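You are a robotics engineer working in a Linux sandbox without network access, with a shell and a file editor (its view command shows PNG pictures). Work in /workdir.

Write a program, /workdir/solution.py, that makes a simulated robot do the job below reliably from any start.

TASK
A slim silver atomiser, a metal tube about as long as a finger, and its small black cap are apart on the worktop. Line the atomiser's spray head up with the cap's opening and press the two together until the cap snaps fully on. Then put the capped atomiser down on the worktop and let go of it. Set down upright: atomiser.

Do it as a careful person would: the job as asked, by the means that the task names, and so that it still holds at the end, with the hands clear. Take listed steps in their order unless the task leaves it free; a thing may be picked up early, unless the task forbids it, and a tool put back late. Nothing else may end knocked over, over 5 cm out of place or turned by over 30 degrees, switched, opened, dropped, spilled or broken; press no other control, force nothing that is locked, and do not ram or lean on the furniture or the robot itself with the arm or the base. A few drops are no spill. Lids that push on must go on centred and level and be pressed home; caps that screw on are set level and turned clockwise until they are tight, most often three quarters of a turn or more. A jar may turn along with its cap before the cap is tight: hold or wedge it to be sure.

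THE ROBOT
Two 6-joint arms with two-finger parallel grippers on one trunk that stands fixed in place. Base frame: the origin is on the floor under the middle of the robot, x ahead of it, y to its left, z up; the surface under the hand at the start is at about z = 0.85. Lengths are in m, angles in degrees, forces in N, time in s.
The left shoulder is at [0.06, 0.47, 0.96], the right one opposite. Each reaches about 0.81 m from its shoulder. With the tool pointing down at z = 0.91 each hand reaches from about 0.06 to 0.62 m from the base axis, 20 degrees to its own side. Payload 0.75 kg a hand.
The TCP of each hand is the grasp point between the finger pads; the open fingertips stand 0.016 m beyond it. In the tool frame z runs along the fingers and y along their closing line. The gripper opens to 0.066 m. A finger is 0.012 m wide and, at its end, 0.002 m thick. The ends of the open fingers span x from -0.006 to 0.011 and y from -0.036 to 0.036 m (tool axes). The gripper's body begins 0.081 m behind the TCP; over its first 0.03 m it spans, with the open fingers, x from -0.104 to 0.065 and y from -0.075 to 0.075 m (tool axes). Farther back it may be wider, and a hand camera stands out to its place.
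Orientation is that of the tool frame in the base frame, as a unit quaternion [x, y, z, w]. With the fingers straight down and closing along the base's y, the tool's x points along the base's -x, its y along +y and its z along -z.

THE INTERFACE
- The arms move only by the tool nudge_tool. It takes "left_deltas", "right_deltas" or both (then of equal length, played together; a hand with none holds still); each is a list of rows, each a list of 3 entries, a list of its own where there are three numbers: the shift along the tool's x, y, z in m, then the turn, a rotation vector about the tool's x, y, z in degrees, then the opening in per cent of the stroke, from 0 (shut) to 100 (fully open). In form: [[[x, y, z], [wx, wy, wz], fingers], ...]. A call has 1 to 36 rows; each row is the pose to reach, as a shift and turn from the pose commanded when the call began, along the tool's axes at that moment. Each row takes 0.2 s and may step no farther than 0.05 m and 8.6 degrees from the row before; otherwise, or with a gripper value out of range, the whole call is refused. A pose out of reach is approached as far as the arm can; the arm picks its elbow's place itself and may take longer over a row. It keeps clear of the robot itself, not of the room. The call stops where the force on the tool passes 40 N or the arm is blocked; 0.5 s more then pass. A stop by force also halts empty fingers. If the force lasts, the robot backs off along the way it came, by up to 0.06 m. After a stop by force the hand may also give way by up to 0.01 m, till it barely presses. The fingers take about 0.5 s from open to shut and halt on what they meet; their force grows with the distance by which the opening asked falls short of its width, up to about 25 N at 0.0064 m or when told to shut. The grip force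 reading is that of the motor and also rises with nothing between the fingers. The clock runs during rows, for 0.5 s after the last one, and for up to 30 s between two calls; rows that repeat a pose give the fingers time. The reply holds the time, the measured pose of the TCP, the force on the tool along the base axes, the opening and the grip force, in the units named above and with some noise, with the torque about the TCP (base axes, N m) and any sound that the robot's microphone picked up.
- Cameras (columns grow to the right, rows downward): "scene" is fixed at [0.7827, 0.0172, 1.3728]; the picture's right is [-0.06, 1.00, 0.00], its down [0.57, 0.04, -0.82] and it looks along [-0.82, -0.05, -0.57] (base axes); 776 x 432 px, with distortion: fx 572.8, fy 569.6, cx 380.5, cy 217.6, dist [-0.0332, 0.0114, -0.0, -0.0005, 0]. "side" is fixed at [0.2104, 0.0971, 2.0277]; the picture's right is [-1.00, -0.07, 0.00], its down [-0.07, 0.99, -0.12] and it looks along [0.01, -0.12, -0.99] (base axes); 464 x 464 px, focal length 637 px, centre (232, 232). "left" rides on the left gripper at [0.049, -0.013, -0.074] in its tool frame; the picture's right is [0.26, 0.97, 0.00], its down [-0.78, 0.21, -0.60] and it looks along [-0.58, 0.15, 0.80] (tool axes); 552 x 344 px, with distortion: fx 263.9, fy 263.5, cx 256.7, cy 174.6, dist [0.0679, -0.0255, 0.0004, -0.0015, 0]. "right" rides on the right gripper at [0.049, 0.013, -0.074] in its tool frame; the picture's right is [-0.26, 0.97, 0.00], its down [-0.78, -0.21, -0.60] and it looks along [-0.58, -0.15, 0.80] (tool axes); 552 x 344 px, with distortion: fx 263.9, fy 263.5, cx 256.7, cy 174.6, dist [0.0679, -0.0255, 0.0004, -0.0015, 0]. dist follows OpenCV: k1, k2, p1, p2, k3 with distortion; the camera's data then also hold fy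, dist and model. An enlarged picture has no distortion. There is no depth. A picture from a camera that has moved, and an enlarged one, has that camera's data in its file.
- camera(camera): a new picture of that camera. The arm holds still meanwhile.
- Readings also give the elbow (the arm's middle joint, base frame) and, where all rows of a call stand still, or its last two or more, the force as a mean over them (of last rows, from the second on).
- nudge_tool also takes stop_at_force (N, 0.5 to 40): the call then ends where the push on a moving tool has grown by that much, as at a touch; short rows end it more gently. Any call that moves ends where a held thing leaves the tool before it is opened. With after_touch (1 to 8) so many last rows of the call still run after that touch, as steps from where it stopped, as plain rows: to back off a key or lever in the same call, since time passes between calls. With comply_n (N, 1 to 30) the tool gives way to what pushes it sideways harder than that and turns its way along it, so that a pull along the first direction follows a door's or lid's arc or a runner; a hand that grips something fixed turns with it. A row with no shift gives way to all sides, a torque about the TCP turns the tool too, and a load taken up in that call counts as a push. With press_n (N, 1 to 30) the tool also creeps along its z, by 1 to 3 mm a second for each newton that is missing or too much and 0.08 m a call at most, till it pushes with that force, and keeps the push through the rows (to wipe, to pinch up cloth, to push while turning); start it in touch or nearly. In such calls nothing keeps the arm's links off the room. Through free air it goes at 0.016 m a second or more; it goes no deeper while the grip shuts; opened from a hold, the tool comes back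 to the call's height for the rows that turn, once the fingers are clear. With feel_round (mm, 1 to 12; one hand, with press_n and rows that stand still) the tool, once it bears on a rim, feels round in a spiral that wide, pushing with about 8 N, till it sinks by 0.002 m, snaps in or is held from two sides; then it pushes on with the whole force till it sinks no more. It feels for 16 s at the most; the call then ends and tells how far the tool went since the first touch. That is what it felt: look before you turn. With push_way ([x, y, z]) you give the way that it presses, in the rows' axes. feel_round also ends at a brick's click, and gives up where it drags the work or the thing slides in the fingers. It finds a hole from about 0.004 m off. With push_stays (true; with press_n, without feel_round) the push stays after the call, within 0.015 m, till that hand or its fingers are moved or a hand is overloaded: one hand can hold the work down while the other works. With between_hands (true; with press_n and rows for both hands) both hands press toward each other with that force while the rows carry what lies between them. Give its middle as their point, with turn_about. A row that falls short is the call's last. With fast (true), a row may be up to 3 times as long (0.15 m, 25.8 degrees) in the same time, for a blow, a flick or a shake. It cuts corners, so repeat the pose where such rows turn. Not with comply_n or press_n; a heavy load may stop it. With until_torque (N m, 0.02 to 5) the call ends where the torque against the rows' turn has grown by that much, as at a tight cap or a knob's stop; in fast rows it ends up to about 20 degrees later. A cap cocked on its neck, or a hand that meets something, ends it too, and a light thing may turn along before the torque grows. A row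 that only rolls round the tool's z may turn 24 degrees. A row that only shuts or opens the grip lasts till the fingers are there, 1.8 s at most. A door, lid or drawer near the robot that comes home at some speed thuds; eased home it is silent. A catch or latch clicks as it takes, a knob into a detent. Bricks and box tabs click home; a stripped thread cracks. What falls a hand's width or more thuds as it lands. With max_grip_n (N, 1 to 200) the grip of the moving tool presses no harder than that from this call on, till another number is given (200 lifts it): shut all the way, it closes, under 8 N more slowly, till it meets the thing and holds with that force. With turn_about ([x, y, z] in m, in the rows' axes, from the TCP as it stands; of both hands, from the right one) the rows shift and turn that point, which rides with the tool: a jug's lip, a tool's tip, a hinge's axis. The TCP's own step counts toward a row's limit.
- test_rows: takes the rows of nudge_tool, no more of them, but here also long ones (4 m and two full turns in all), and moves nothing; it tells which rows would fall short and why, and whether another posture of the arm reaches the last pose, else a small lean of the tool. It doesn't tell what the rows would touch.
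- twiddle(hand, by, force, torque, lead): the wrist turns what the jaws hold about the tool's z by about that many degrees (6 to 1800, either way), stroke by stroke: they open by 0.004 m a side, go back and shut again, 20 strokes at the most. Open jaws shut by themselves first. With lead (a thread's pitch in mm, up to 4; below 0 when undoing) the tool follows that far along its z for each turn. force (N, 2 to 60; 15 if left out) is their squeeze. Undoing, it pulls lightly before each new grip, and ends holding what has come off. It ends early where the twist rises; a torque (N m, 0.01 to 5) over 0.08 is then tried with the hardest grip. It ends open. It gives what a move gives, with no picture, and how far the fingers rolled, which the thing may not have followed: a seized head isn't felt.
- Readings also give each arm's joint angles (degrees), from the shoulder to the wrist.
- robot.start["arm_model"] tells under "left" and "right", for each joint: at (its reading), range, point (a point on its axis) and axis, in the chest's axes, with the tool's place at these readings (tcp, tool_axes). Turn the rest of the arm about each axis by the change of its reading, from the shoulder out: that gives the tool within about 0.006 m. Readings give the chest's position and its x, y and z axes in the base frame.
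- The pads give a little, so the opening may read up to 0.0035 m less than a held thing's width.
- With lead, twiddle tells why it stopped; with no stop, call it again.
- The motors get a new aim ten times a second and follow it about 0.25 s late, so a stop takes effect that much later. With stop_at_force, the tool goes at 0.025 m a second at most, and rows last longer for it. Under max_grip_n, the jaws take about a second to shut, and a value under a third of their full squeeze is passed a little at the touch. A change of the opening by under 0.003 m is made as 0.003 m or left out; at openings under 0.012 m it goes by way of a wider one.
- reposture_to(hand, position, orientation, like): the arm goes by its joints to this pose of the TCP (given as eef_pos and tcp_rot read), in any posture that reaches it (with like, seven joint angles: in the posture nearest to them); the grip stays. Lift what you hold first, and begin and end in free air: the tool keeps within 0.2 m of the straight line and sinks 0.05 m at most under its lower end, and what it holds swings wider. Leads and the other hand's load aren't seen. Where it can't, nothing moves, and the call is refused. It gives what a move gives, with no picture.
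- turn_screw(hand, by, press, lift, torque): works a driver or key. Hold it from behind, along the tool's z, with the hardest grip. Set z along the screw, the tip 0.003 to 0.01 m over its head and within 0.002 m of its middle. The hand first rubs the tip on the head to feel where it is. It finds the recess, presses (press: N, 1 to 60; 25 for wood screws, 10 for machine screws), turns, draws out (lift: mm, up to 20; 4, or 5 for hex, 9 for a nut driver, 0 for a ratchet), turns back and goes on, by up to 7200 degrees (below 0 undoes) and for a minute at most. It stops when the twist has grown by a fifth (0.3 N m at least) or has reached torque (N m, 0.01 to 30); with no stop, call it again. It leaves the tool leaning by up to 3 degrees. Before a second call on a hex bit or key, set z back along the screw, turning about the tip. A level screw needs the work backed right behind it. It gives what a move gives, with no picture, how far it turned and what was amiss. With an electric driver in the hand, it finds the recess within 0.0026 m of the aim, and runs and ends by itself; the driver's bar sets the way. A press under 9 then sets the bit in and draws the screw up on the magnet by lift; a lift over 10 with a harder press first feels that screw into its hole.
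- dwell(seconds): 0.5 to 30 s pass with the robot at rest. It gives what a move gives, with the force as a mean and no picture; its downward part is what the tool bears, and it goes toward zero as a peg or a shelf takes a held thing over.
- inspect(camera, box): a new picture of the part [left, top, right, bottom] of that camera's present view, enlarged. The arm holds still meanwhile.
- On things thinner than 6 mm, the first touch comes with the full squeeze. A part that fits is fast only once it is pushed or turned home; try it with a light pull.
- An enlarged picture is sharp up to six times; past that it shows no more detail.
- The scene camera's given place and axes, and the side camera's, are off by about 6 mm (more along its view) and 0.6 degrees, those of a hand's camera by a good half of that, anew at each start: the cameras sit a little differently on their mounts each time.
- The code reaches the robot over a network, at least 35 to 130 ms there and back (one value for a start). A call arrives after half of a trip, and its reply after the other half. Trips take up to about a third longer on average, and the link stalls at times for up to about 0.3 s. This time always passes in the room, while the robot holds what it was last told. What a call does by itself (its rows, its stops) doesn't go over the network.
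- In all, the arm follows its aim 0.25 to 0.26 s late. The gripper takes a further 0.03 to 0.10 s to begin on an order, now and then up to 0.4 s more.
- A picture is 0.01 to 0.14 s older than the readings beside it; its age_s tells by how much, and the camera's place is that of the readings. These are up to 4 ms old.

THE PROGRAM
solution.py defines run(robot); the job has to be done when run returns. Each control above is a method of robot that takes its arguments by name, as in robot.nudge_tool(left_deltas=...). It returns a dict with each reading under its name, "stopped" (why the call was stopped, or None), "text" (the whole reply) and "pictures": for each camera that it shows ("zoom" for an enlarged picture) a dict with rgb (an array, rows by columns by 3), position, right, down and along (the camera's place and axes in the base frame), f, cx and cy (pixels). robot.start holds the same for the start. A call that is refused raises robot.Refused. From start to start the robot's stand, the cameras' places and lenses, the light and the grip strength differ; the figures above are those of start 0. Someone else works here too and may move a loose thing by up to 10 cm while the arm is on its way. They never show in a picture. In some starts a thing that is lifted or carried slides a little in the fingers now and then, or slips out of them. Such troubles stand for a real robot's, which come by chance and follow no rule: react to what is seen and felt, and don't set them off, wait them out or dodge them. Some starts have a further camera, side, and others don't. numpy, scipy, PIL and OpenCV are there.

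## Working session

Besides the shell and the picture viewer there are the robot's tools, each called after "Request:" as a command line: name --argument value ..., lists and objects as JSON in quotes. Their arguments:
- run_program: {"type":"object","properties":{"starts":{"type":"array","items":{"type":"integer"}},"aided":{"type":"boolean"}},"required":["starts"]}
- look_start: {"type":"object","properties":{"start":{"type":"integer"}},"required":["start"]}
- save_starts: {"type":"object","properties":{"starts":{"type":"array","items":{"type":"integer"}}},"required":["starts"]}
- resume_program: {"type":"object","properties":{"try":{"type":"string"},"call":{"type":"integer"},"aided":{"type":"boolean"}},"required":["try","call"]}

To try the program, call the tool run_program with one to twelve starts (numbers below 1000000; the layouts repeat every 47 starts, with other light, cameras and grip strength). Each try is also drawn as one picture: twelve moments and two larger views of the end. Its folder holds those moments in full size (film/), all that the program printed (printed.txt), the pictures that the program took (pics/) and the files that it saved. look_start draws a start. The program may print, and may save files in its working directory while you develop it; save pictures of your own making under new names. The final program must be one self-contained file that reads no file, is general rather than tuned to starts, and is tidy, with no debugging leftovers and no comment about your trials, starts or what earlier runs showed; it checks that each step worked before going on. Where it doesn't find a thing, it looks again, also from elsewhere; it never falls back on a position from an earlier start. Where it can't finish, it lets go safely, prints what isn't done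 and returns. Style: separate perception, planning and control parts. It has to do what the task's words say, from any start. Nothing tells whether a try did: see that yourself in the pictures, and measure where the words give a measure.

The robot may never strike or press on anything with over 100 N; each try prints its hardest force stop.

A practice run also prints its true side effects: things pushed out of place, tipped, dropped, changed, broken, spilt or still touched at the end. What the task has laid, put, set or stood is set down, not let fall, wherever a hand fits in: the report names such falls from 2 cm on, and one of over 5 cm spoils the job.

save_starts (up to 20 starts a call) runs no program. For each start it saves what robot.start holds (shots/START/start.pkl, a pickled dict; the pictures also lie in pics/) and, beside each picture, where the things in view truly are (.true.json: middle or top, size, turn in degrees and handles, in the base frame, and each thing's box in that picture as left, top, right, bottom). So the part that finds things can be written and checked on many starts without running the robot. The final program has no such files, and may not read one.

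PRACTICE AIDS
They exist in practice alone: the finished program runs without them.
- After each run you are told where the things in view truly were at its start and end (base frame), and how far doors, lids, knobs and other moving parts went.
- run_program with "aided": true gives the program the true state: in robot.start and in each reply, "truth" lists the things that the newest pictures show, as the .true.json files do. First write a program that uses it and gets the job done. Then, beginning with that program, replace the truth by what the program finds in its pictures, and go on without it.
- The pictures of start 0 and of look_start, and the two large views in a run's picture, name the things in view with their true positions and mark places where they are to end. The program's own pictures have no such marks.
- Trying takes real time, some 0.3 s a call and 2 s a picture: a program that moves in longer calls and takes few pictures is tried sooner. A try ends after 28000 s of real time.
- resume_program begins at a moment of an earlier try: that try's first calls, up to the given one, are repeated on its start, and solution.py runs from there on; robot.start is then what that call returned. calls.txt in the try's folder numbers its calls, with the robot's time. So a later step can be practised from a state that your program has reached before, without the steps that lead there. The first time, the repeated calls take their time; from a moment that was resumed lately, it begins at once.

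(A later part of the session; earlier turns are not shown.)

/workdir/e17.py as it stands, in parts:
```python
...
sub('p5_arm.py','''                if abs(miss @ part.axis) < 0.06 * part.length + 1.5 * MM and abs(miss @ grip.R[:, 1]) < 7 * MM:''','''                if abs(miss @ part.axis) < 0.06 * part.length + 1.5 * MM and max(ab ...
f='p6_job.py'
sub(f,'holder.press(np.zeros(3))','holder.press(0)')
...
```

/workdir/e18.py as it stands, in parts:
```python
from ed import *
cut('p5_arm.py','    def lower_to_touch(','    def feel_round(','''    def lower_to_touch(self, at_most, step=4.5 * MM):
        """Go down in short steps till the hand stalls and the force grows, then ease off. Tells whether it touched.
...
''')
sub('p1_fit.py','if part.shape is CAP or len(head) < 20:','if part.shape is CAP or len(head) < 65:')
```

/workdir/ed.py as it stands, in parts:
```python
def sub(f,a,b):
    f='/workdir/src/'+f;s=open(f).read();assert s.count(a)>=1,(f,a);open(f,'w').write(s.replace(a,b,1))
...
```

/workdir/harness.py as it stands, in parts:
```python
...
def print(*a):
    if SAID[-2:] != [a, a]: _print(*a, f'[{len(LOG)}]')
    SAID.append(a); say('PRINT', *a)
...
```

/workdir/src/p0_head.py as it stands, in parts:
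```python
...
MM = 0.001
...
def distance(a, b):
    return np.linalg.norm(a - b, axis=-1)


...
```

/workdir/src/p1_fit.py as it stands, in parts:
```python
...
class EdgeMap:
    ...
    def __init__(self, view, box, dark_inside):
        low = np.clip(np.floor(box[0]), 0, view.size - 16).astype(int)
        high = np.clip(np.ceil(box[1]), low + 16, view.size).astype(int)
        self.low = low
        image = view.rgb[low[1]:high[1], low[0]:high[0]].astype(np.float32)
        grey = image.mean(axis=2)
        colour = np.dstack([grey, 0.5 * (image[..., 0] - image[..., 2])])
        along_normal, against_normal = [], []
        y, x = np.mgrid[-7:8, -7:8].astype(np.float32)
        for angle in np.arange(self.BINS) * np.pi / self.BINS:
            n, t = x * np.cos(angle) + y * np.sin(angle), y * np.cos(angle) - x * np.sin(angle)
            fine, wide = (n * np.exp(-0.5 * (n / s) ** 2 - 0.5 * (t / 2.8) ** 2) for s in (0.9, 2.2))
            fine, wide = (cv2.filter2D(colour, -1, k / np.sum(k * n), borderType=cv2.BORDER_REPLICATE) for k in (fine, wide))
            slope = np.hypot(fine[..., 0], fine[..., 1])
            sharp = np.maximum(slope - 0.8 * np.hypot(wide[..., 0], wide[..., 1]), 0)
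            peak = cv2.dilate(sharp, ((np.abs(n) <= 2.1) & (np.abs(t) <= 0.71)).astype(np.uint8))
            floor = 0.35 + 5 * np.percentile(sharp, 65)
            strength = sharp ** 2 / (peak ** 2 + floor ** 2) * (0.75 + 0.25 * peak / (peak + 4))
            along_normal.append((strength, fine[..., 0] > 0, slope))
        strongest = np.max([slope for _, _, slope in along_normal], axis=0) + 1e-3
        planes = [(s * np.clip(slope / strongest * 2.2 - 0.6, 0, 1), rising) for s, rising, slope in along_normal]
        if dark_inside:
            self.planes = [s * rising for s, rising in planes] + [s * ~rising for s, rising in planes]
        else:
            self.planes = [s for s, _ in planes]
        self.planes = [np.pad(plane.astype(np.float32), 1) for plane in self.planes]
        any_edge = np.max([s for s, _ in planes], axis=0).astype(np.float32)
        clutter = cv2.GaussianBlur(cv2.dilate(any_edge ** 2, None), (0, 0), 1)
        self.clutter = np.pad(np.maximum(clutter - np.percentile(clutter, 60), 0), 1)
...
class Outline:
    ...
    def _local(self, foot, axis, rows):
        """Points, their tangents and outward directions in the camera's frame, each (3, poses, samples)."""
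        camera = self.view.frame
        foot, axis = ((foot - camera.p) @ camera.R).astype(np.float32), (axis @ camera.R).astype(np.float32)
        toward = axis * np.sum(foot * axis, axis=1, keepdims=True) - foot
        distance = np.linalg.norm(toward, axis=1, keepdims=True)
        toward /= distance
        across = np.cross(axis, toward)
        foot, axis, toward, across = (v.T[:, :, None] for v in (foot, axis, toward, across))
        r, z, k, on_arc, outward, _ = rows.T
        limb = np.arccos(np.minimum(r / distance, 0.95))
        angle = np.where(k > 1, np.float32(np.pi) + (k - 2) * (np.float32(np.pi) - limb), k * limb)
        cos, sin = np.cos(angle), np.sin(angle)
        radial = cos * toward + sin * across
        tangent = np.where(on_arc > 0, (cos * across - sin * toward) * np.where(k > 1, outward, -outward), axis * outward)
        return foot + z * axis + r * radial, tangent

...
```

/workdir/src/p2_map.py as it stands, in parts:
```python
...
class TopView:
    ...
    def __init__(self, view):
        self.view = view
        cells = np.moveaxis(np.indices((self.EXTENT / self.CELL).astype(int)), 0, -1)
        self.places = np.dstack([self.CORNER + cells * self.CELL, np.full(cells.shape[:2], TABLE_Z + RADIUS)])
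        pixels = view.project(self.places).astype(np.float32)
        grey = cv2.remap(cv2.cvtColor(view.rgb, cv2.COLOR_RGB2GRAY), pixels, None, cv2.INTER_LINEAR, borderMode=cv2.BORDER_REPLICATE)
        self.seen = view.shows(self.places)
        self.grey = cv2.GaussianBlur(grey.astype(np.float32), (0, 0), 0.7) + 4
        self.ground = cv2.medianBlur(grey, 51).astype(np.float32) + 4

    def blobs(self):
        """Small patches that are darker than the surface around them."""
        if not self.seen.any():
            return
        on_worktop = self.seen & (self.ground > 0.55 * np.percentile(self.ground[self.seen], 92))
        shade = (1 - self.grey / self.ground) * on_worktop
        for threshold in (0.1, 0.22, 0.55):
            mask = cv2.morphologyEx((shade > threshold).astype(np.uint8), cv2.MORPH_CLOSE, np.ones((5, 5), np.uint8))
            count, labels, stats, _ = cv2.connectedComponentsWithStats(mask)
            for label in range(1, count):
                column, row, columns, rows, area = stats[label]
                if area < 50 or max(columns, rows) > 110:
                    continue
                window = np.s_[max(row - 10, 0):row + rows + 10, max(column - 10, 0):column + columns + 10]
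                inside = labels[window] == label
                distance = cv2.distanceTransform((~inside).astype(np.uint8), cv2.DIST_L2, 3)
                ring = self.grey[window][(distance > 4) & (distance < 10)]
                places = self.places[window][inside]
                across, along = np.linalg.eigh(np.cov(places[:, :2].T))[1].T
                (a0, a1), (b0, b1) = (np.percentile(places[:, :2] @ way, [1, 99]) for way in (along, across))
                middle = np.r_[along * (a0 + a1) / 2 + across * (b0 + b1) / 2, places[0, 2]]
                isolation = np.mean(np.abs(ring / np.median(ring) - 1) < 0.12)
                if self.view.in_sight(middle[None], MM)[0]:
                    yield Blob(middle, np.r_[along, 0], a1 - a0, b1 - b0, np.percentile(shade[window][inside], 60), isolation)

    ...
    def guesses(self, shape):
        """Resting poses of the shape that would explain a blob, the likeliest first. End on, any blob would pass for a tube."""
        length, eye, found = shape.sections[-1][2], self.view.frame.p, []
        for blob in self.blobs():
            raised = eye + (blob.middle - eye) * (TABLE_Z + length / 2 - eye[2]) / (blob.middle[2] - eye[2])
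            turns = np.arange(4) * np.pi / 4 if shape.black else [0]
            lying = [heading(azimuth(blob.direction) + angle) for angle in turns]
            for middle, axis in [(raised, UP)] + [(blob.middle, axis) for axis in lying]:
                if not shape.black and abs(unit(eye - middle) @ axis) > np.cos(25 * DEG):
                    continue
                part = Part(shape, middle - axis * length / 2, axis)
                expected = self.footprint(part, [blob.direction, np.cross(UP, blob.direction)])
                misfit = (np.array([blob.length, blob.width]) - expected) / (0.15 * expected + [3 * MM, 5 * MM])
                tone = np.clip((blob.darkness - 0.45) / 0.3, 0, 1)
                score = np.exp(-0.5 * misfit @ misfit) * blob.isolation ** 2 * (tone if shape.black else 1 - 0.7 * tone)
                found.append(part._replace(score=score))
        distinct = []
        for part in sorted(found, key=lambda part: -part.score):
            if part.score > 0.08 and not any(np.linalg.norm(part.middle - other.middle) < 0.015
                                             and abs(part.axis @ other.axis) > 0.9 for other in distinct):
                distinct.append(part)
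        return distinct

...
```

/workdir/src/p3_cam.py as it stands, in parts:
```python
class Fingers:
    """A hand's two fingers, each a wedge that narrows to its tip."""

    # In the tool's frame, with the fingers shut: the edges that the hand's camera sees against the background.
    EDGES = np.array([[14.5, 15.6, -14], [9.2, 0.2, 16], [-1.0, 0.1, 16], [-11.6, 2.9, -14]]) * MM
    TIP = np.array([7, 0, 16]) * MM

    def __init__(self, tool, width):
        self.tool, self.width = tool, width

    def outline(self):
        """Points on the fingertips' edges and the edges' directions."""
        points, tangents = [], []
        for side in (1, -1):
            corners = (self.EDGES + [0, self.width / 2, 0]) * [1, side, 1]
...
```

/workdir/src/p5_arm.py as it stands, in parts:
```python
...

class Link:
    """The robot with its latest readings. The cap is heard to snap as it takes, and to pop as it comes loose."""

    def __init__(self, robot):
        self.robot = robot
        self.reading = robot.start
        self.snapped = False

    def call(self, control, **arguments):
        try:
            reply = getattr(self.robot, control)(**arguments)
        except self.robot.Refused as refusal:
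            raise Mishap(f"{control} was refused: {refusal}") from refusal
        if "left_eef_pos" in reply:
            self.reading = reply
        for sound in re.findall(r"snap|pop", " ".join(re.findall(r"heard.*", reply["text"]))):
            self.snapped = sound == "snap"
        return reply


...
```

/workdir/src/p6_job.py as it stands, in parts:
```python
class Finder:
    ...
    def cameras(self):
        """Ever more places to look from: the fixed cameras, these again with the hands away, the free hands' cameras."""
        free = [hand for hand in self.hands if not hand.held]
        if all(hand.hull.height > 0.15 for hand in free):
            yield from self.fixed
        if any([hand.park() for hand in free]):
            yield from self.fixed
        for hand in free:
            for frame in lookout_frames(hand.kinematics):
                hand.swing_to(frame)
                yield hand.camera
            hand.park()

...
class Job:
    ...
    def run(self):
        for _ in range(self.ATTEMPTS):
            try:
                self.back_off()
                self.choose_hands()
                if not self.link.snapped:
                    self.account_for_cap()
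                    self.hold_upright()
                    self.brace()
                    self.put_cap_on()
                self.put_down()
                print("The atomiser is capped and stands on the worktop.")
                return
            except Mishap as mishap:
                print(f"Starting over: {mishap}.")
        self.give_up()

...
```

```bash
cd /workdir && grep -ln "TIP" *.py | head; python - <<'EOF'
from ed import *
sub('p3_cam.py','''    TIP = np.array([7, 0, 16]) * MM
''','')
sub('p2_map.py','''        grey = cv2.remap(cv2.cvtColor(view.rgb, cv2.COLOR_RGB2GRAY), pixels, None, cv2.INTER_LINEAR, borderMode=cv2.BORDER_REPLICATE)
''','''        grey = cv2.cvtColor(view.rgb, cv2.COLOR_RGB2GRAY)
        grey = cv2.remap(grey, pixels, None, cv2.INTER_LINEAR, borderMode=cv2.BORDER_REPLICATE)
''')
sub('p2_map.py','''                distance = cv2.distanceTransform((~inside).astype(np.uint8), cv2.DIST_L2, 3)
                ring = self.grey[window][(distance > 4) & (distance < 10)]''','''                cells_away = cv2.distanceTransform((~inside).astype(np.uint8), cv2.DIST_L2, 3)
                ring = self.grey[window][(cells_away > 4) & (cells_away < 10)]''')
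sub('p2_map.py','''            if part.score > 0.08 and not any(np.linalg.norm(part.middle - other.middle) < 0.015
                                             and abs(part.axis @ other.axis) > 0.9 for other in distinct):
''','''            repeats = (distance(part.middle, other.middle) < 0.015 and abs(part.axis @ other.axis) > 0.9 for other in distinct)
            if part.score > 0.08 and not any(repeats):
''')
sub('p1_fit.py','along_normal, against_normal = [], []','responses = []')
sub('p1_fit.py','along_normal.append(','responses.append(')
sub('p1_fit.py','for _, _, slope in along_normal]','for _, _, slope in responses]')
sub('p1_fit.py','for s, rising, slope in along_normal]','for s, rising, slope in responses]')
sub('p1_fit.py','''        distance = np.linalg.norm(toward, axis=1, keepdims=True)
        toward /= distance
''','''        to_eye = np.linalg.norm(toward, axis=1, keepdims=True)
        toward /= to_eye
''')
sub('p1_fit.py','np.minimum(r / distance, 0.95)','np.minimum(r / to_eye, 0.95)')
sub('p6_job.py','''            except Mishap as mishap:
                print(f"Starting over''','''            except MISHAPS as mishap:
                print(f"Starting over''')
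sub('p6_job.py','''            except Mishap as mishap:
                print(f"While letting''','''            except MISHAPS as mishap:
                print(f"While letting''')
sub('p5_arm.py','''class Link:''','''# A picture that can't be evaluated counts as a mishap too.
MISHAPS = (Mishap, ValueError, cv2.error)


class Link:''')
sub('p6_job.py','''Ever more places to look from: the fixed cameras, these again with the hands away, the free hands' cameras."""''','''Ever more places to look from: the fixed cameras, with the hands high and then away; the free hands' cameras."""''')
EOF
head -5 src/p6_job.py; sed -n 60,100p harness.py; ./mk.sh; cat sm.sh
```

```text
solution.py


class Finder:
    """Keeps track of the parts that rest on the worktop."""

_print = print
SAID = []
def print(*a):
    if SAID[-2:] != [a, a]: _print(*a, f'[{len(LOG)}]')
    SAID.append(a); say('PRINT', *a)
_run = run
def run(robot):
    t = time.process_time()
    try: (scenario if 'scenario' in globals() else _run)(robot)
    finally:
        _print('calls', len(LOG), 'pics', sum('file' in e for e in LOG), 'cpu', round(time.process_time() - t), 't', LOG and LOG[-1]['reading']['t'])
        pickle.dump(LOG, open('log.pkl', 'wb')); open('trace.txt', 'w').write('\n'.join(TEXT) + '\n')
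1803 solution.py
#!/bin/bash
# summary of a batch
for d in /workdir/runs/$1_*; do echo "== $(basename $d) $(tail -1 $d/printed.txt | cut -c1-50) $(grep -o "heard: [a-z, ]*" $d/trace.txt | cut -c8- | tr '\n' ' ') feel:$(grep -c feel_round $d/trace.txt) last: $(grep fused $d/trace.txt | tail -1 | cut -c12-) n=$(grep -c fused $d/trace.txt)"; done
```

Request:
run_program --starts '[110,111,112,113,114,115,116,117,118,119,120,121]'

```text
start 110: the program ran to its end; ended at 145 s after 102 calls; force stops 0; side effects: none; picture: runs/034_start110/film.png
truly, at the start (base frame, m): atomiser middle [0.417, -0.05, 0.858], turned -90.0 degrees; worktop top [0.68, -0.17, 0.85], turned -90.0 degrees; atomiser cap middle [0.45, 0.08, 0.862], turned -90.0 degrees; kitchen scale tare button middle [0.604, -0.255, 0.869], slid to -0.0 (shut 0.0, open 0.002); cereal bowl middle [0.66, 0.22, 0.884], turned -90.0 degrees; slice of bread middle [0.679, 0.02, 0.863]; side plate middle [0.68, 0.02, 0.86], turned -90.0 degrees; top right drawer middle [0.542, -0.168, 0.689], slid to 0.0 (shut 0.0, open 0.4); kitchen scale middle [0.69, -0.2, 0.859], turned -90.0 degrees; sponge middle [0.63, 0.38, 0.866]; top left drawer middle [0.542, 0.278, 0.689], slid to 0.0 (shut 0.0, open 0.4); tumbler middle [0.615, -0.39, 0.896], turned -90.0 degrees
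truly, at the end (base frame, m): atomiser middle [0.413, -0.045, 0.893], turned -163.0 degrees; worktop top [0.68, -0.17, 0.85], turned -90.0 degrees; atomiser cap middle [0.413, -0.045, 0.929], turned -103.0 degrees; tumbler middle [0.615, -0.39, 0.896], turned -90.0 degrees; sponge middle [0.63, 0.38, 0.866]; cereal bowl middle [0.66, 0.22, 0.884], turned -90.0 degrees; top left drawer middle [0.542, 0.278, 0.689], slid to 0.0 (shut 0.0, open 0.4)
truly, parts that move: kitchen scale tare button slides from 0 (shut) to 2 (open) mm: -0 at the start, -0 to -0 on the way, -0 at the end; top right drawer slides from 0 (shut) to 400 (open) mm: 0 at the start, 0 to 0 on the way, 0 at the end; top left drawer slides from 0 (shut) to 400 (open) mm: 0 at the start, 0 to 0 on the way, 0 at the end; middle right drawer slides from 0 (shut) to 400 (open) mm: 0 at the start, 0 to 0 on the way, 0 at the end
The atomiser is capped and stands on the worktop. [102]
calls 102 pics 27 cpu 19 t 144.7

start 111: the program ran to its end; ended at 149 s after 103 calls; force stops 0; side effects: none; picture: runs/034_start111/film.png
truly, at the start (base frame, m): atomiser middle [0.417, 0.0, 0.858], turned -90.0 degrees; worktop top [0.68, -0.12, 0.85], turned -90.0 degrees; atomiser cap middle [0.45, 0.13, 0.862], turned -90.0 degrees; cereal bowl middle [0.66, 0.27, 0.884], turned -90.0 degrees; slice of bread middle [0.679, 0.07, 0.863]; side plate middle [0.68, 0.07, 0.86], turned -90.0 degrees; sponge middle [0.63, 0.43, 0.866]; kitchen scale tare button middle [0.604, -0.205, 0.869], slid to -0.0 (shut 0.0, open 0.002); top left drawer middle [0.542, 0.328, 0.689], slid to 0.0 (shut 0.0, open 0.4); dish brush middle [0.785, 0.29, 0.87], turned -87.0 degrees
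truly, at the end (base frame, m): atomiser middle [0.415, 0.019, 0.893], turned -174.0 degrees; worktop top [0.68, -0.12, 0.85], turned -90.0 degrees; atomiser cap middle [0.415, 0.019, 0.929], turned -107.0 degrees; kitchen scale tare button middle [0.604, -0.205, 0.869], slid to -0.0 (shut 0.0, open 0.002); tumbler middle [0.615, -0.34, 0.896], turned -90.0 degrees; cereal bowl middle [0.66, 0.27, 0.884], turned -90.0 degrees; sponge middle [0.63, 0.43, 0.866]; mug middle [0.625, -0.51, 0.897], turned -110.0 degrees; top left drawer middle [0.542, 0.328, 0.689], slid to 0.0 (shut 0.0, open 0.4)
truly, parts that move: kitchen scale tare button slides from 0 (shut) to 2 (open) mm: -0 at the start, -0 to -0 on the way, -0 at the end; top left drawer slides from 0 (shut) to 400 (open) mm: 0 at the start, 0 to 0 on the way, 0 at the end; top right drawer slides from 0 (shut) to 400 (open) mm: 0 at the start, 0 to 0 on the way, 0 at the end; middle right drawer slides from 0 (shut) to 400 (open) mm: 0 at the start, 0 to 0 on the way, 0 at the end
The atomiser is capped and stands on the worktop. [103]
calls 103 pics 27 cpu 19 t 148.6

start 112: the program ran to its end; ended at 147 s after 101 calls; force stops 0; side effects: none; picture: runs/034_start112/film.png
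truly, at the start (base frame, m): atomiser middle [0.367, -0.05, 0.858], turned -90.0 degrees; worktop top [0.63, -0.17, 0.85], turned -90.0 degrees; atomiser cap middle [0.4, 0.08, 0.862], turned -90.0 degrees; cereal bowl middle [0.61, 0.22, 0.884], turned -90.0 degrees; sponge middle [0.58, 0.38, 0.866]; slice of bread middle [0.629, 0.02, 0.863]; side plate middle [0.63, 0.02, 0.86], turned -90.0 degrees; top left drawer middle [0.492, 0.278, 0.689], slid to 0.0 (shut 0.0, open 0.4); kitchen scale tare button middle [0.554, -0.255, 0.869], slid to -0.0 (shut 0.0, open 0.002); dish brush middle [0.735, 0.24, 0.87], turned -87.0 degrees; kitchen scale middle [0.64, -0.2, 0.859], turned -90.0 degrees; sink plug middle [0.71, 0.43, 0.863], turned -90.0 degrees
truly, at the end (base frame, m): atomiser middle [0.362, -0.05, 0.893], turned -174.0 degrees; worktop top [0.63, -0.17, 0.85], turned -90.0 degrees; atomiser cap middle [0.362, -0.05, 0.929], turned -97.0 degrees; kitchen scale tare button middle [0.554, -0.255, 0.869], slid to -0.0 (shut 0.0, open 0.002); tumbler middle [0.565, -0.39, 0.896], turned -90.0 degrees; sponge middle [0.58, 0.38, 0.866]; cereal bowl middle [0.61, 0.22, 0.884], turned -90.0 degrees; kitchen scale middle [0.64, -0.2, 0.859], turned -90.0 degrees; top left drawer middle [0.492, 0.278, 0.689], slid to 0.0 (shut 0.0, open 0.4); top right drawer middle [0.492, -0.168, 0.689], slid to 0.0 (shut 0.0, open 0.4); mug middle [0.575, -0.56, 0.897], turned -110.0 degrees; toaster cancel button middle [0.675, -0.39, 0.888], slid to -0.0 (shut 0.0, open 0.002)
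truly, parts that move: top left drawer slides from 0 (shut) to 400 (open) mm: 0 at the start, 0 to 0 on the way, 0 at the end; kitchen scale tare button slides from 0 (shut) to 2 (open) mm: -0 at the start, -0 to -0 on the way, -0 at the end; top right drawer slides from 0 (shut) to 400 (open) mm: 0 at the start, 0 to 0 on the way, 0 at the end; middle right drawer slides from 0 (shut) to 400 (open) mm: 0 at the start, 0 to 0 on the way, 0 at the end; toaster cancel button slides from 0 (shut) to 2 (open) mm: -0 at the start, -0 to -0 on the way, -0 at the end
The atomiser is capped and stands on the worktop. [101]
calls 101 pics 31 cpu 25 t 146.9

start 113: the program ran to its end; ended at 276 s after 180 calls; force stops 0; side effects: none; picture: runs/034_start113/film.png
truly, at the start (base frame, m): atomiser middle [0.367, -0.1, 0.858], turned -90.0 degrees; worktop top [0.63, -0.22, 0.85], turned -90.0 degrees; atomiser cap middle [0.4, 0.03, 0.862], turned -90.0 degrees; kitchen scale tare button middle [0.554, -0.305, 0.869], slid to -0.0 (shut 0.0, open 0.002); kitchen scale middle [0.64, -0.25, 0.859], turned -90.0 degrees; slice of bread middle [0.629, -0.03, 0.863]; side plate middle [0.63, -0.03, 0.86], turned -90.0 degrees; tumbler middle [0.565, -0.44, 0.896], turned -90.0 degrees; top right drawer middle [0.492, -0.218, 0.689], slid to 0.0 (shut 0.0, open 0.4); cereal bowl middle [0.61, 0.17, 0.884], turned -90.0 degrees; toaster cancel button middle [0.675, -0.44, 0.888], slid to -0.0 (shut 0.0, open 0.002); sponge middle [0.58, 0.33, 0.866]; top left drawer middle [0.492, 0.228, 0.689], slid to 0.0 (shut 0.0, open 0.4)
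truly, at the end (base frame, m): atomiser middle [0.364, -0.139, 0.893], turned 146.0 degrees; worktop top [0.63, -0.22, 0.85], turned -90.0 degrees; atomiser cap middle [0.364, -0.139, 0.929], turned -95.0 degrees; kitchen scale tare button middle [0.554, -0.305, 0.869], slid to -0.0 (shut 0.0, open 0.002); sponge middle [0.58, 0.33, 0.866]; tumbler middle [0.565, -0.44, 0.896], turned -90.0 degrees; cereal bowl middle [0.61, 0.17, 0.884], turned -90.0 degrees; kitchen scale middle [0.64, -0.25, 0.859], turned -90.0 degrees; top right drawer middle [0.492, -0.218, 0.689], slid to 0.0 (shut 0.0, open 0.4); top left drawer middle [0.492, 0.228, 0.689], slid to 0.0 (shut 0.0, open 0.4)
truly, parts that move: kitchen scale tare button slides from 0 (shut) to 2 (open) mm: -0 at the start, -0 to -0 on the way, -0 at the end; top right drawer slides from 0 (shut) to 400 (open) mm: 0 at the start, 0 to 0 on the way, 0 at the end; toaster cancel button slides from 0 (shut) to 2 (open) mm: -0 at the start, -0 to -0 on the way, -0 at the end; top left drawer slides from 0 (shut) to 400 (open) mm: 0 at the start, 0 to 0 on the way, 0 at the end
Starting over: the atomiser is no longer in front of the right hand. [11]
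Starting over: the atomiser is not in the right hand. [65]
Starting over: the cap has moved. [112]
The atomiser is capped and stands on the worktop. [180]
calls 180 pics 77 cpu 63 t 276.3

start 114: the program ran to its end; ended at 157 s after 105 calls; force stops 0; side effects: none; picture: runs/034_start114/film.png
truly, at the start (base frame, m): atomiser middle [0.417, -0.05, 0.858], turned -90.0 degrees; worktop top [0.68, -0.17, 0.85], turned -90.0 degrees; atomiser cap middle [0.45, 0.08, 0.862], turned -90.0 degrees; kitchen scale tare button middle [0.604, -0.255, 0.869], slid to -0.0 (shut 0.0, open 0.002); cereal bowl middle [0.66, 0.22, 0.884], turned -90.0 degrees; sponge middle [0.63, 0.38, 0.866]; slice of bread middle [0.679, 0.02, 0.863]; side plate middle [0.68, 0.02, 0.86], turned -90.0 degrees; top left drawer middle [0.542, 0.278, 0.689], slid to 0.0 (shut 0.0, open 0.4); tumbler middle [0.615, -0.39, 0.896], turned -90.0 degrees; kitchen scale middle [0.69, -0.2, 0.859], turned -90.0 degrees
truly, at the end (base frame, m): atomiser middle [0.431, -0.04, 0.893], turned -171.0 degrees; worktop top [0.68, -0.17, 0.85], turned -90.0 degrees; atomiser cap middle [0.431, -0.04, 0.929], turned -102.0 degrees; kitchen scale tare button middle [0.604, -0.255, 0.869], slid to -0.0 (shut 0.0, open 0.002); tumbler middle [0.615, -0.39, 0.896], turned -90.0 degrees; sponge middle [0.63, 0.38, 0.866]; cereal bowl middle [0.66, 0.22, 0.884], turned -90.0 degrees
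truly, parts that move: kitchen scale tare button slides from 0 (shut) to 2 (open) mm: -0 at the start, -0 to -0 on the way, -0 at the end; top left drawer slides from 0 (shut) to 400 (open) mm: 0 at the start, 0 to 0 on the way, 0 at the end; top right drawer slides from 0 (shut) to 400 (open) mm: 0 at the start, 0 to 0 on the way, 0 at the end; toaster cancel button slides from 0 (shut) to 2 (open) mm: -0 at the start, -0 to -0 on the way, -0 at the end; middle right drawer slides from 0 (shut) to 400 (open) mm: 0 at the start, 0 to 0 on the way, 0 at the end
The atomiser is capped and stands on the worktop. [105]
calls 105 pics 29 cpu 20 t 156.5

start 115: the program ran to its end; ended at 168 s after 121 calls; force stops 0; side effects: none; picture: runs/034_start115/film.png
truly, at the start (base frame, m): atomiser middle [0.417, 0.0, 0.858], turned -90.0 degrees; worktop top [0.68, -0.12, 0.85], turned -90.0 degrees; atomiser cap middle [0.45, 0.13, 0.862], turned -90.0 degrees; kitchen scale tare button middle [0.604, -0.205, 0.869], slid to -0.0 (shut 0.0, open 0.002); cereal bowl middle [0.66, 0.27, 0.884], turned -90.0 degrees; sponge middle [0.63, 0.43, 0.866]; kitchen scale middle [0.69, -0.15, 0.859], turned -90.0 degrees; top right drawer middle [0.542, -0.118, 0.689], slid to 0.0 (shut 0.0, open 0.4); slice of bread middle [0.679, 0.069, 0.863]; side plate middle [0.68, 0.07, 0.86], turned -90.0 degrees; tumbler middle [0.615, -0.34, 0.896], turned -90.0 degrees; top left drawer middle [0.542, 0.328, 0.689], slid to 0.0 (shut 0.0, open 0.4)
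truly, at the end (base frame, m): atomiser middle [0.375, -0.069, 0.893], turned 177.0 degrees; worktop top [0.68, -0.12, 0.85], turned -90.0 degrees; atomiser cap middle [0.375, -0.069, 0.929], turned -115.0 degrees; kitchen scale tare button middle [0.604, -0.205, 0.869], slid to -0.0 (shut 0.0, open 0.002); tumbler middle [0.615, -0.34, 0.896], turned -90.0 degrees; cereal bowl middle [0.66, 0.27, 0.884], turned -90.0 degrees; sponge middle [0.63, 0.43, 0.866]; mug middle [0.625, -0.51, 0.897], turned -110.0 degrees
truly, parts that move: kitchen scale tare button slides from 0 (shut) to 2 (open) mm: -0 at the start, -0 to -0 on the way, -0 at the end; top right drawer slides from 0 (shut) to 400 (open) mm: 0 at the start, 0 to 0 on the way, 0 at the end; top left drawer slides from 0 (shut) to 400 (open) mm: 0 at the start, 0 to 0 on the way, 0 at the end; middle right drawer slides from 0 (shut) to 400 (open) mm: 0 at the start, 0 to 0 on the way, 0 at the end; toaster cancel button slides from 0 (shut) to 2 (open) mm: -0 at the start, -0 to -0 on the way, -0 at the end
The atomiser is capped and stands on the worktop. [121]
calls 121 pics 36 cpu 19 t 168.3

start 116: the program ran to its end; ended at 150 s after 104 calls; force stops 0; side effects: none; picture: runs/034_start116/film.png
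truly, at the start (base frame, m): atomiser middle [0.367, -0.05, 0.858], turned -90.0 degrees; worktop top [0.63, -0.17, 0.85], turned -90.0 degrees; atomiser cap middle [0.4, 0.08, 0.862], turned -90.0 degrees; kitchen scale tare button middle [0.554, -0.255, 0.869], slid to -0.0 (shut 0.0, open 0.002); cereal bowl middle [0.61, 0.22, 0.884], turned -90.0 degrees; kitchen scale middle [0.64, -0.2, 0.859], turned -90.0 degrees; slice of bread middle [0.629, 0.02, 0.863]; side plate middle [0.63, 0.02, 0.86], turned -90.0 degrees; top right drawer middle [0.492, -0.168, 0.689], slid to 0.0 (shut 0.0, open 0.4); tumbler middle [0.565, -0.39, 0.896], turned -90.0 degrees; sponge middle [0.58, 0.38, 0.866]; top left drawer middle [0.492, 0.278, 0.689], slid to 0.0 (shut 0.0, open 0.4)
truly, at the end (base frame, m): atomiser middle [0.356, -0.041, 0.893], turned -174.0 degrees; worktop top [0.63, -0.17, 0.85], turned -90.0 degrees; atomiser cap middle [0.356, -0.041, 0.929], turned -101.0 degrees; kitchen scale tare button middle [0.554, -0.255, 0.869], slid to -0.0 (shut 0.0, open 0.002); tumbler middle [0.565, -0.39, 0.896], turned -90.0 degrees; sponge middle [0.58, 0.38, 0.866]; cereal bowl middle [0.61, 0.22, 0.884], turned -90.0 degrees; kitchen scale middle [0.64, -0.2, 0.859], turned -90.0 degrees; top left drawer middle [0.492, 0.278, 0.689], slid to 0.0 (shut 0.0, open 0.4); top right drawer middle [0.492, -0.168, 0.689], slid to 0.0 (shut 0.0, open 0.4)
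truly, parts that move: kitchen scale tare button slides from 0 (shut) to 2 (open) mm: -0 at the start, -0 to -0 on the way, -0 at the end; top right drawer slides from 0 (shut) to 400 (open) mm: 0 at the start, 0 to 0 on the way, 0 at the end; top left drawer slides from 0 (shut) to 400 (open) mm: 0 at the start, 0 to 0 on the way, 0 at the end; middle right drawer slides from 0 (shut) to 400 (open) mm: 0 at the start, 0 to 0 on the way, 0 at the end
The atomiser is capped and stands on the worktop. [104]
calls 104 pics 30 cpu 21 t 150.2

start 117: the program ran to its end; ended at 174 s after 119 calls; force stops 0; side effects: none; picture: runs/034_start117/film.png
truly, at the start (base frame, m): atomiser middle [0.367, -0.1, 0.858], turned -90.0 degrees; worktop top [0.63, -0.22, 0.85], turned -90.0 degrees; atomiser cap middle [0.4, 0.03, 0.862], turned -90.0 degrees; kitchen scale tare button middle [0.554, -0.305, 0.869], slid to -0.0 (shut 0.0, open 0.002); cereal bowl middle [0.61, 0.17, 0.884], turned -90.0 degrees; kitchen scale middle [0.64, -0.25, 0.859], turned -90.0 degrees; tumbler middle [0.565, -0.44, 0.896], turned -90.0 degrees; slice of bread middle [0.629, -0.031, 0.863]; side plate middle [0.63, -0.03, 0.86], turned -90.0 degrees; top right drawer middle [0.492, -0.218, 0.689], slid to 0.0 (shut 0.0, open 0.4); sponge middle [0.58, 0.33, 0.866]; top left drawer middle [0.492, 0.228, 0.689], slid to 0.0 (shut 0.0, open 0.4); toaster cancel button middle [0.675, -0.44, 0.888], slid to -0.0 (shut 0.0, open 0.002); dish brush middle [0.735, 0.19, 0.87], turned -87.0 degrees
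truly, at the end (base frame, m): atomiser middle [0.363, -0.091, 0.893], turned 178.0 degrees; worktop top [0.63, -0.22, 0.85], turned -90.0 degrees; atomiser cap middle [0.363, -0.091, 0.929], turned -100.0 degrees; sponge middle [0.58, 0.33, 0.866]; tumbler middle [0.565, -0.44, 0.896], turned -90.0 degrees; cereal bowl middle [0.61, 0.17, 0.884], turned -90.0 degrees; kitchen scale middle [0.64, -0.25, 0.859], turned -90.0 degrees; top right drawer middle [0.492, -0.218, 0.689], slid to 0.0 (shut 0.0, open 0.4); top left drawer middle [0.492, 0.228, 0.689], slid to 0.0 (shut 0.0, open 0.4)
truly, parts that move: kitchen scale tare button slides from 0 (shut) to 2 (open) mm: -0 at the start, -0 to -0 on the way, -0 at the end; top right drawer slides from 0 (shut) to 400 (open) mm: 0 at the start, 0 to 0 on the way, 0 at the end; top left drawer slides from 0 (shut) to 400 (open) mm: 0 at the start, 0 to 0 on the way, 0 at the end; toaster cancel button slides from 0 (shut) to 2 (open) mm: -0 at the start, -0 to -0 on the way, -0 at the end; middle right drawer slides from 0 (shut) to 400 (open) mm: 0 at the start, 0 to 0 on the way, 0 at the end
The atomiser is capped and stands on the worktop. [119]
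calls 119 pics 39 cpu 27 t 174.0

start 118: the program ran to its end; ended at 160 s after 106 calls; force stops 0; side effects: none; picture: runs/034_start118/film.png
truly, at the start (base frame, m): atomiser middle [0.417, -0.05, 0.858], turned -90.0 degrees; worktop top [0.68, -0.17, 0.85], turned -90.0 degrees; atomiser cap middle [0.45, 0.08, 0.862], turned -90.0 degrees; cereal bowl middle [0.66, 0.22, 0.884], turned -90.0 degrees; sponge middle [0.63, 0.38, 0.866]; slice of bread middle [0.679, 0.02, 0.863]; top left drawer middle [0.542, 0.278, 0.689], slid to 0.0 (shut 0.0, open 0.4); side plate middle [0.68, 0.02, 0.86], turned -90.0 degrees; kitchen scale tare button middle [0.604, -0.255, 0.869], slid to -0.0 (shut 0.0, open 0.002)
truly, at the end (base frame, m): atomiser middle [0.421, -0.042, 0.893], turned -166.0 degrees; worktop top [0.68, -0.17, 0.85], turned -90.0 degrees; atomiser cap middle [0.421, -0.042, 0.929], turned -102.0 degrees; kitchen scale tare button middle [0.604, -0.255, 0.869], slid to -0.0 (shut 0.0, open 0.002); tumbler middle [0.615, -0.39, 0.896], turned -90.0 degrees; sponge middle [0.63, 0.38, 0.866]; cereal bowl middle [0.66, 0.22, 0.884], turned -90.0 degrees
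truly, parts that move: top left drawer slides from 0 (shut) to 400 (open) mm: 0 at the start, 0 to 0 on the way, 0 at the end; kitchen scale tare button slides from 0 (shut) to 2 (open) mm: -0 at the start, -0 to -0 on the way, -0 at the end; top right drawer slides from 0 (shut) to 400 (open) mm: 0 at the start, 0 to 0 on the way, 0 at the end; middle right drawer slides from 0 (shut) to 400 (open) mm: 0 at the start, 0 to 0 on the way, 0 at the end
The atomiser is capped and stands on the worktop. [106]
calls 106 pics 31 cpu 22 t 159.9

start 119: the program ran to its end; ended at 182 s after 123 calls; force stops 0; side effects: none; picture: runs/034_start119/film.png
truly, at the start (base frame, m): atomiser middle [0.417, 0.0, 0.858], turned -90.0 degrees; worktop top [0.68, -0.12, 0.85], turned -90.0 degrees; atomiser cap middle [0.45, 0.13, 0.862], turned -90.0 degrees; cereal bowl middle [0.66, 0.27, 0.884], turned -90.0 degrees; slice of bread middle [0.679, 0.07, 0.863]; side plate middle [0.68, 0.07, 0.86], turned -90.0 degrees; sponge middle [0.63, 0.43, 0.866]; kitchen scale tare button middle [0.604, -0.205, 0.869], slid to -0.0 (shut 0.0, open 0.002); top left drawer middle [0.542, 0.328, 0.689], slid to 0.0 (shut 0.0, open 0.4); top right drawer middle [0.542, -0.118, 0.689], slid to 0.0 (shut 0.0, open 0.4)
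truly, at the end (base frame, m): atomiser middle [0.408, 0.003, 0.893], turned -175.0 degrees; worktop top [0.68, -0.12, 0.85], turned -90.0 degrees; atomiser cap middle [0.408, 0.003, 0.929], turned -107.0 degrees; kitchen scale tare button middle [0.604, -0.205, 0.869], slid to -0.0 (shut 0.0, open 0.002); tumbler middle [0.615, -0.34, 0.896], turned -90.0 degrees; cereal bowl middle [0.66, 0.27, 0.884], turned -90.0 degrees; sponge middle [0.63, 0.43, 0.866]; mug middle [0.625, -0.51, 0.897], turned -110.0 degrees
truly, parts that move: kitchen scale tare button slides from 0 (shut) to 2 (open) mm: -0 at the start, -0 to -0 on the way, -0 at the end; top left drawer slides from 0 (shut) to 400 (open) mm: 0 at the start, 0 to 0 on the way, 0 at the end; top right drawer slides from 0 (shut) to 400 (open) mm: 0 at the start, 0 to 0 on the way, 0 at the end; middle right drawer slides from 0 (shut) to 400 (open) mm: 0 at the start, 0 to 0 on the way, 0 at the end
Starting over: the atomiser is no longer in front of the right hand. [12]
The atomiser is capped and stands on the worktop. [123]
calls 123 pics 38 cpu 25 t 181.6

start 120: the program ran to its end; ended at 172 s after 112 calls; force stops 0; side effects: none; picture: runs/034_start120/film.png
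truly, at the start (base frame, m): atomiser middle [0.367, -0.05, 0.858], turned -90.0 degrees; worktop top [0.63, -0.17, 0.85], turned -90.0 degrees; atomiser cap middle [0.4, 0.08, 0.862], turned -90.0 degrees; kitchen scale tare button middle [0.554, -0.255, 0.869], slid to -0.0 (shut 0.0, open 0.002); kitchen scale middle [0.64, -0.2, 0.859], turned -90.0 degrees; slice of bread middle [0.629, 0.019, 0.863]; side plate middle [0.63, 0.02, 0.86], turned -90.0 degrees; top right drawer middle [0.492, -0.168, 0.689], slid to 0.0 (shut 0.0, open 0.4); tumbler middle [0.565, -0.39, 0.896], turned -90.0 degrees; cereal bowl middle [0.61, 0.22, 0.884], turned -90.0 degrees
truly, at the end (base frame, m): atomiser middle [0.378, -0.05, 0.893], turned -170.0 degrees; worktop top [0.63, -0.17, 0.85], turned -90.0 degrees; atomiser cap middle [0.378, -0.05, 0.929], turned -98.0 degrees; kitchen scale tare button middle [0.554, -0.255, 0.869], slid to -0.0 (shut 0.0, open 0.002); tumbler middle [0.565, -0.39, 0.896], turned -90.0 degrees; sponge middle [0.58, 0.38, 0.866]; cereal bowl middle [0.61, 0.22, 0.884], turned -90.0 degrees; kitchen scale middle [0.64, -0.2, 0.859], turned -90.0 degrees; top left drawer middle [0.492, 0.278, 0.689], slid to 0.0 (shut 0.0, open 0.4); top right drawer middle [0.492, -0.168, 0.689], slid to 0.0 (shut 0.0, open 0.4); mug middle [0.575, -0.56, 0.897], turned -110.0 degrees
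truly, parts that move: kitchen scale tare button slides from 0 (shut) to 2 (open) mm: -0 at the start, -0 to -0 on the way, -0 at the end; top right drawer slides from 0 (shut) to 400 (open) mm: 0 at the start, 0 to 0 on the way, 0 at the end; top left drawer slides from 0 (shut) to 400 (open) mm: 0 at the start, 0 to 0 on the way, 0 at the end; middle right drawer slides from 0 (shut) to 400 (open) mm: 0 at the start, 0 to 0 on the way, 0 at the end
The atomiser is capped and stands on the worktop. [112]
calls 112 pics 33 cpu 23 t 171.5

start 121: the program ran to its end; ended at 203 s after 133 calls; force stops 0; side effects: none; picture: runs/034_start121/film.png
truly, at the start (base frame, m): atomiser middle [0.367, -0.1, 0.858], turned -90.0 degrees; worktop top [0.63, -0.22, 0.85], turned -90.0 degrees; atomiser cap middle [0.4, 0.03, 0.862], turned -90.0 degrees; cereal bowl middle [0.61, 0.17, 0.884], turned -90.0 degrees; kitchen scale tare button middle [0.554, -0.305, 0.869], slid to -0.0 (shut 0.0, open 0.002); sponge middle [0.58, 0.33, 0.866]; slice of bread middle [0.629, -0.031, 0.863]; side plate middle [0.63, -0.03, 0.86], turned -90.0 degrees
truly, at the end (base frame, m): atomiser middle [0.378, -0.095, 0.893], turned 118.0 degrees; worktop top [0.63, -0.22, 0.85], turned -90.0 degrees; atomiser cap middle [0.378, -0.095, 0.929], turned -103.0 degrees; kitchen scale tare button middle [0.554, -0.305, 0.869], slid to -0.0 (shut 0.0, open 0.002); sponge middle [0.58, 0.33, 0.866]; tumbler middle [0.565, -0.44, 0.896], turned -90.0 degrees; cereal bowl middle [0.61, 0.17, 0.884], turned -90.0 degrees; kitchen scale middle [0.64, -0.25, 0.859], turned -90.0 degrees; top left drawer middle [0.492, 0.228, 0.689], slid to 0.0 (shut 0.0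, open 0.4)
truly, parts that move: kitchen scale tare button slides from 0 (shut) to 2 (open) mm: -0 at the start, -0 to -0 on the way, -0 at the end; top left drawer slides from 0 (shut) to 400 (open) mm: 0 at the start, 0 to 0 on the way, 0 at the end; top right drawer slides from 0 (shut) to 400 (open) mm: 0 at the start, 0 to 0 on the way, 0 at the end
Starting over: the atomiser is no longer in front of the right hand. [24]
The atomiser is capped and stands on the worktop. [133]
calls 133 pics 50 cpu 42 t 202.6
```

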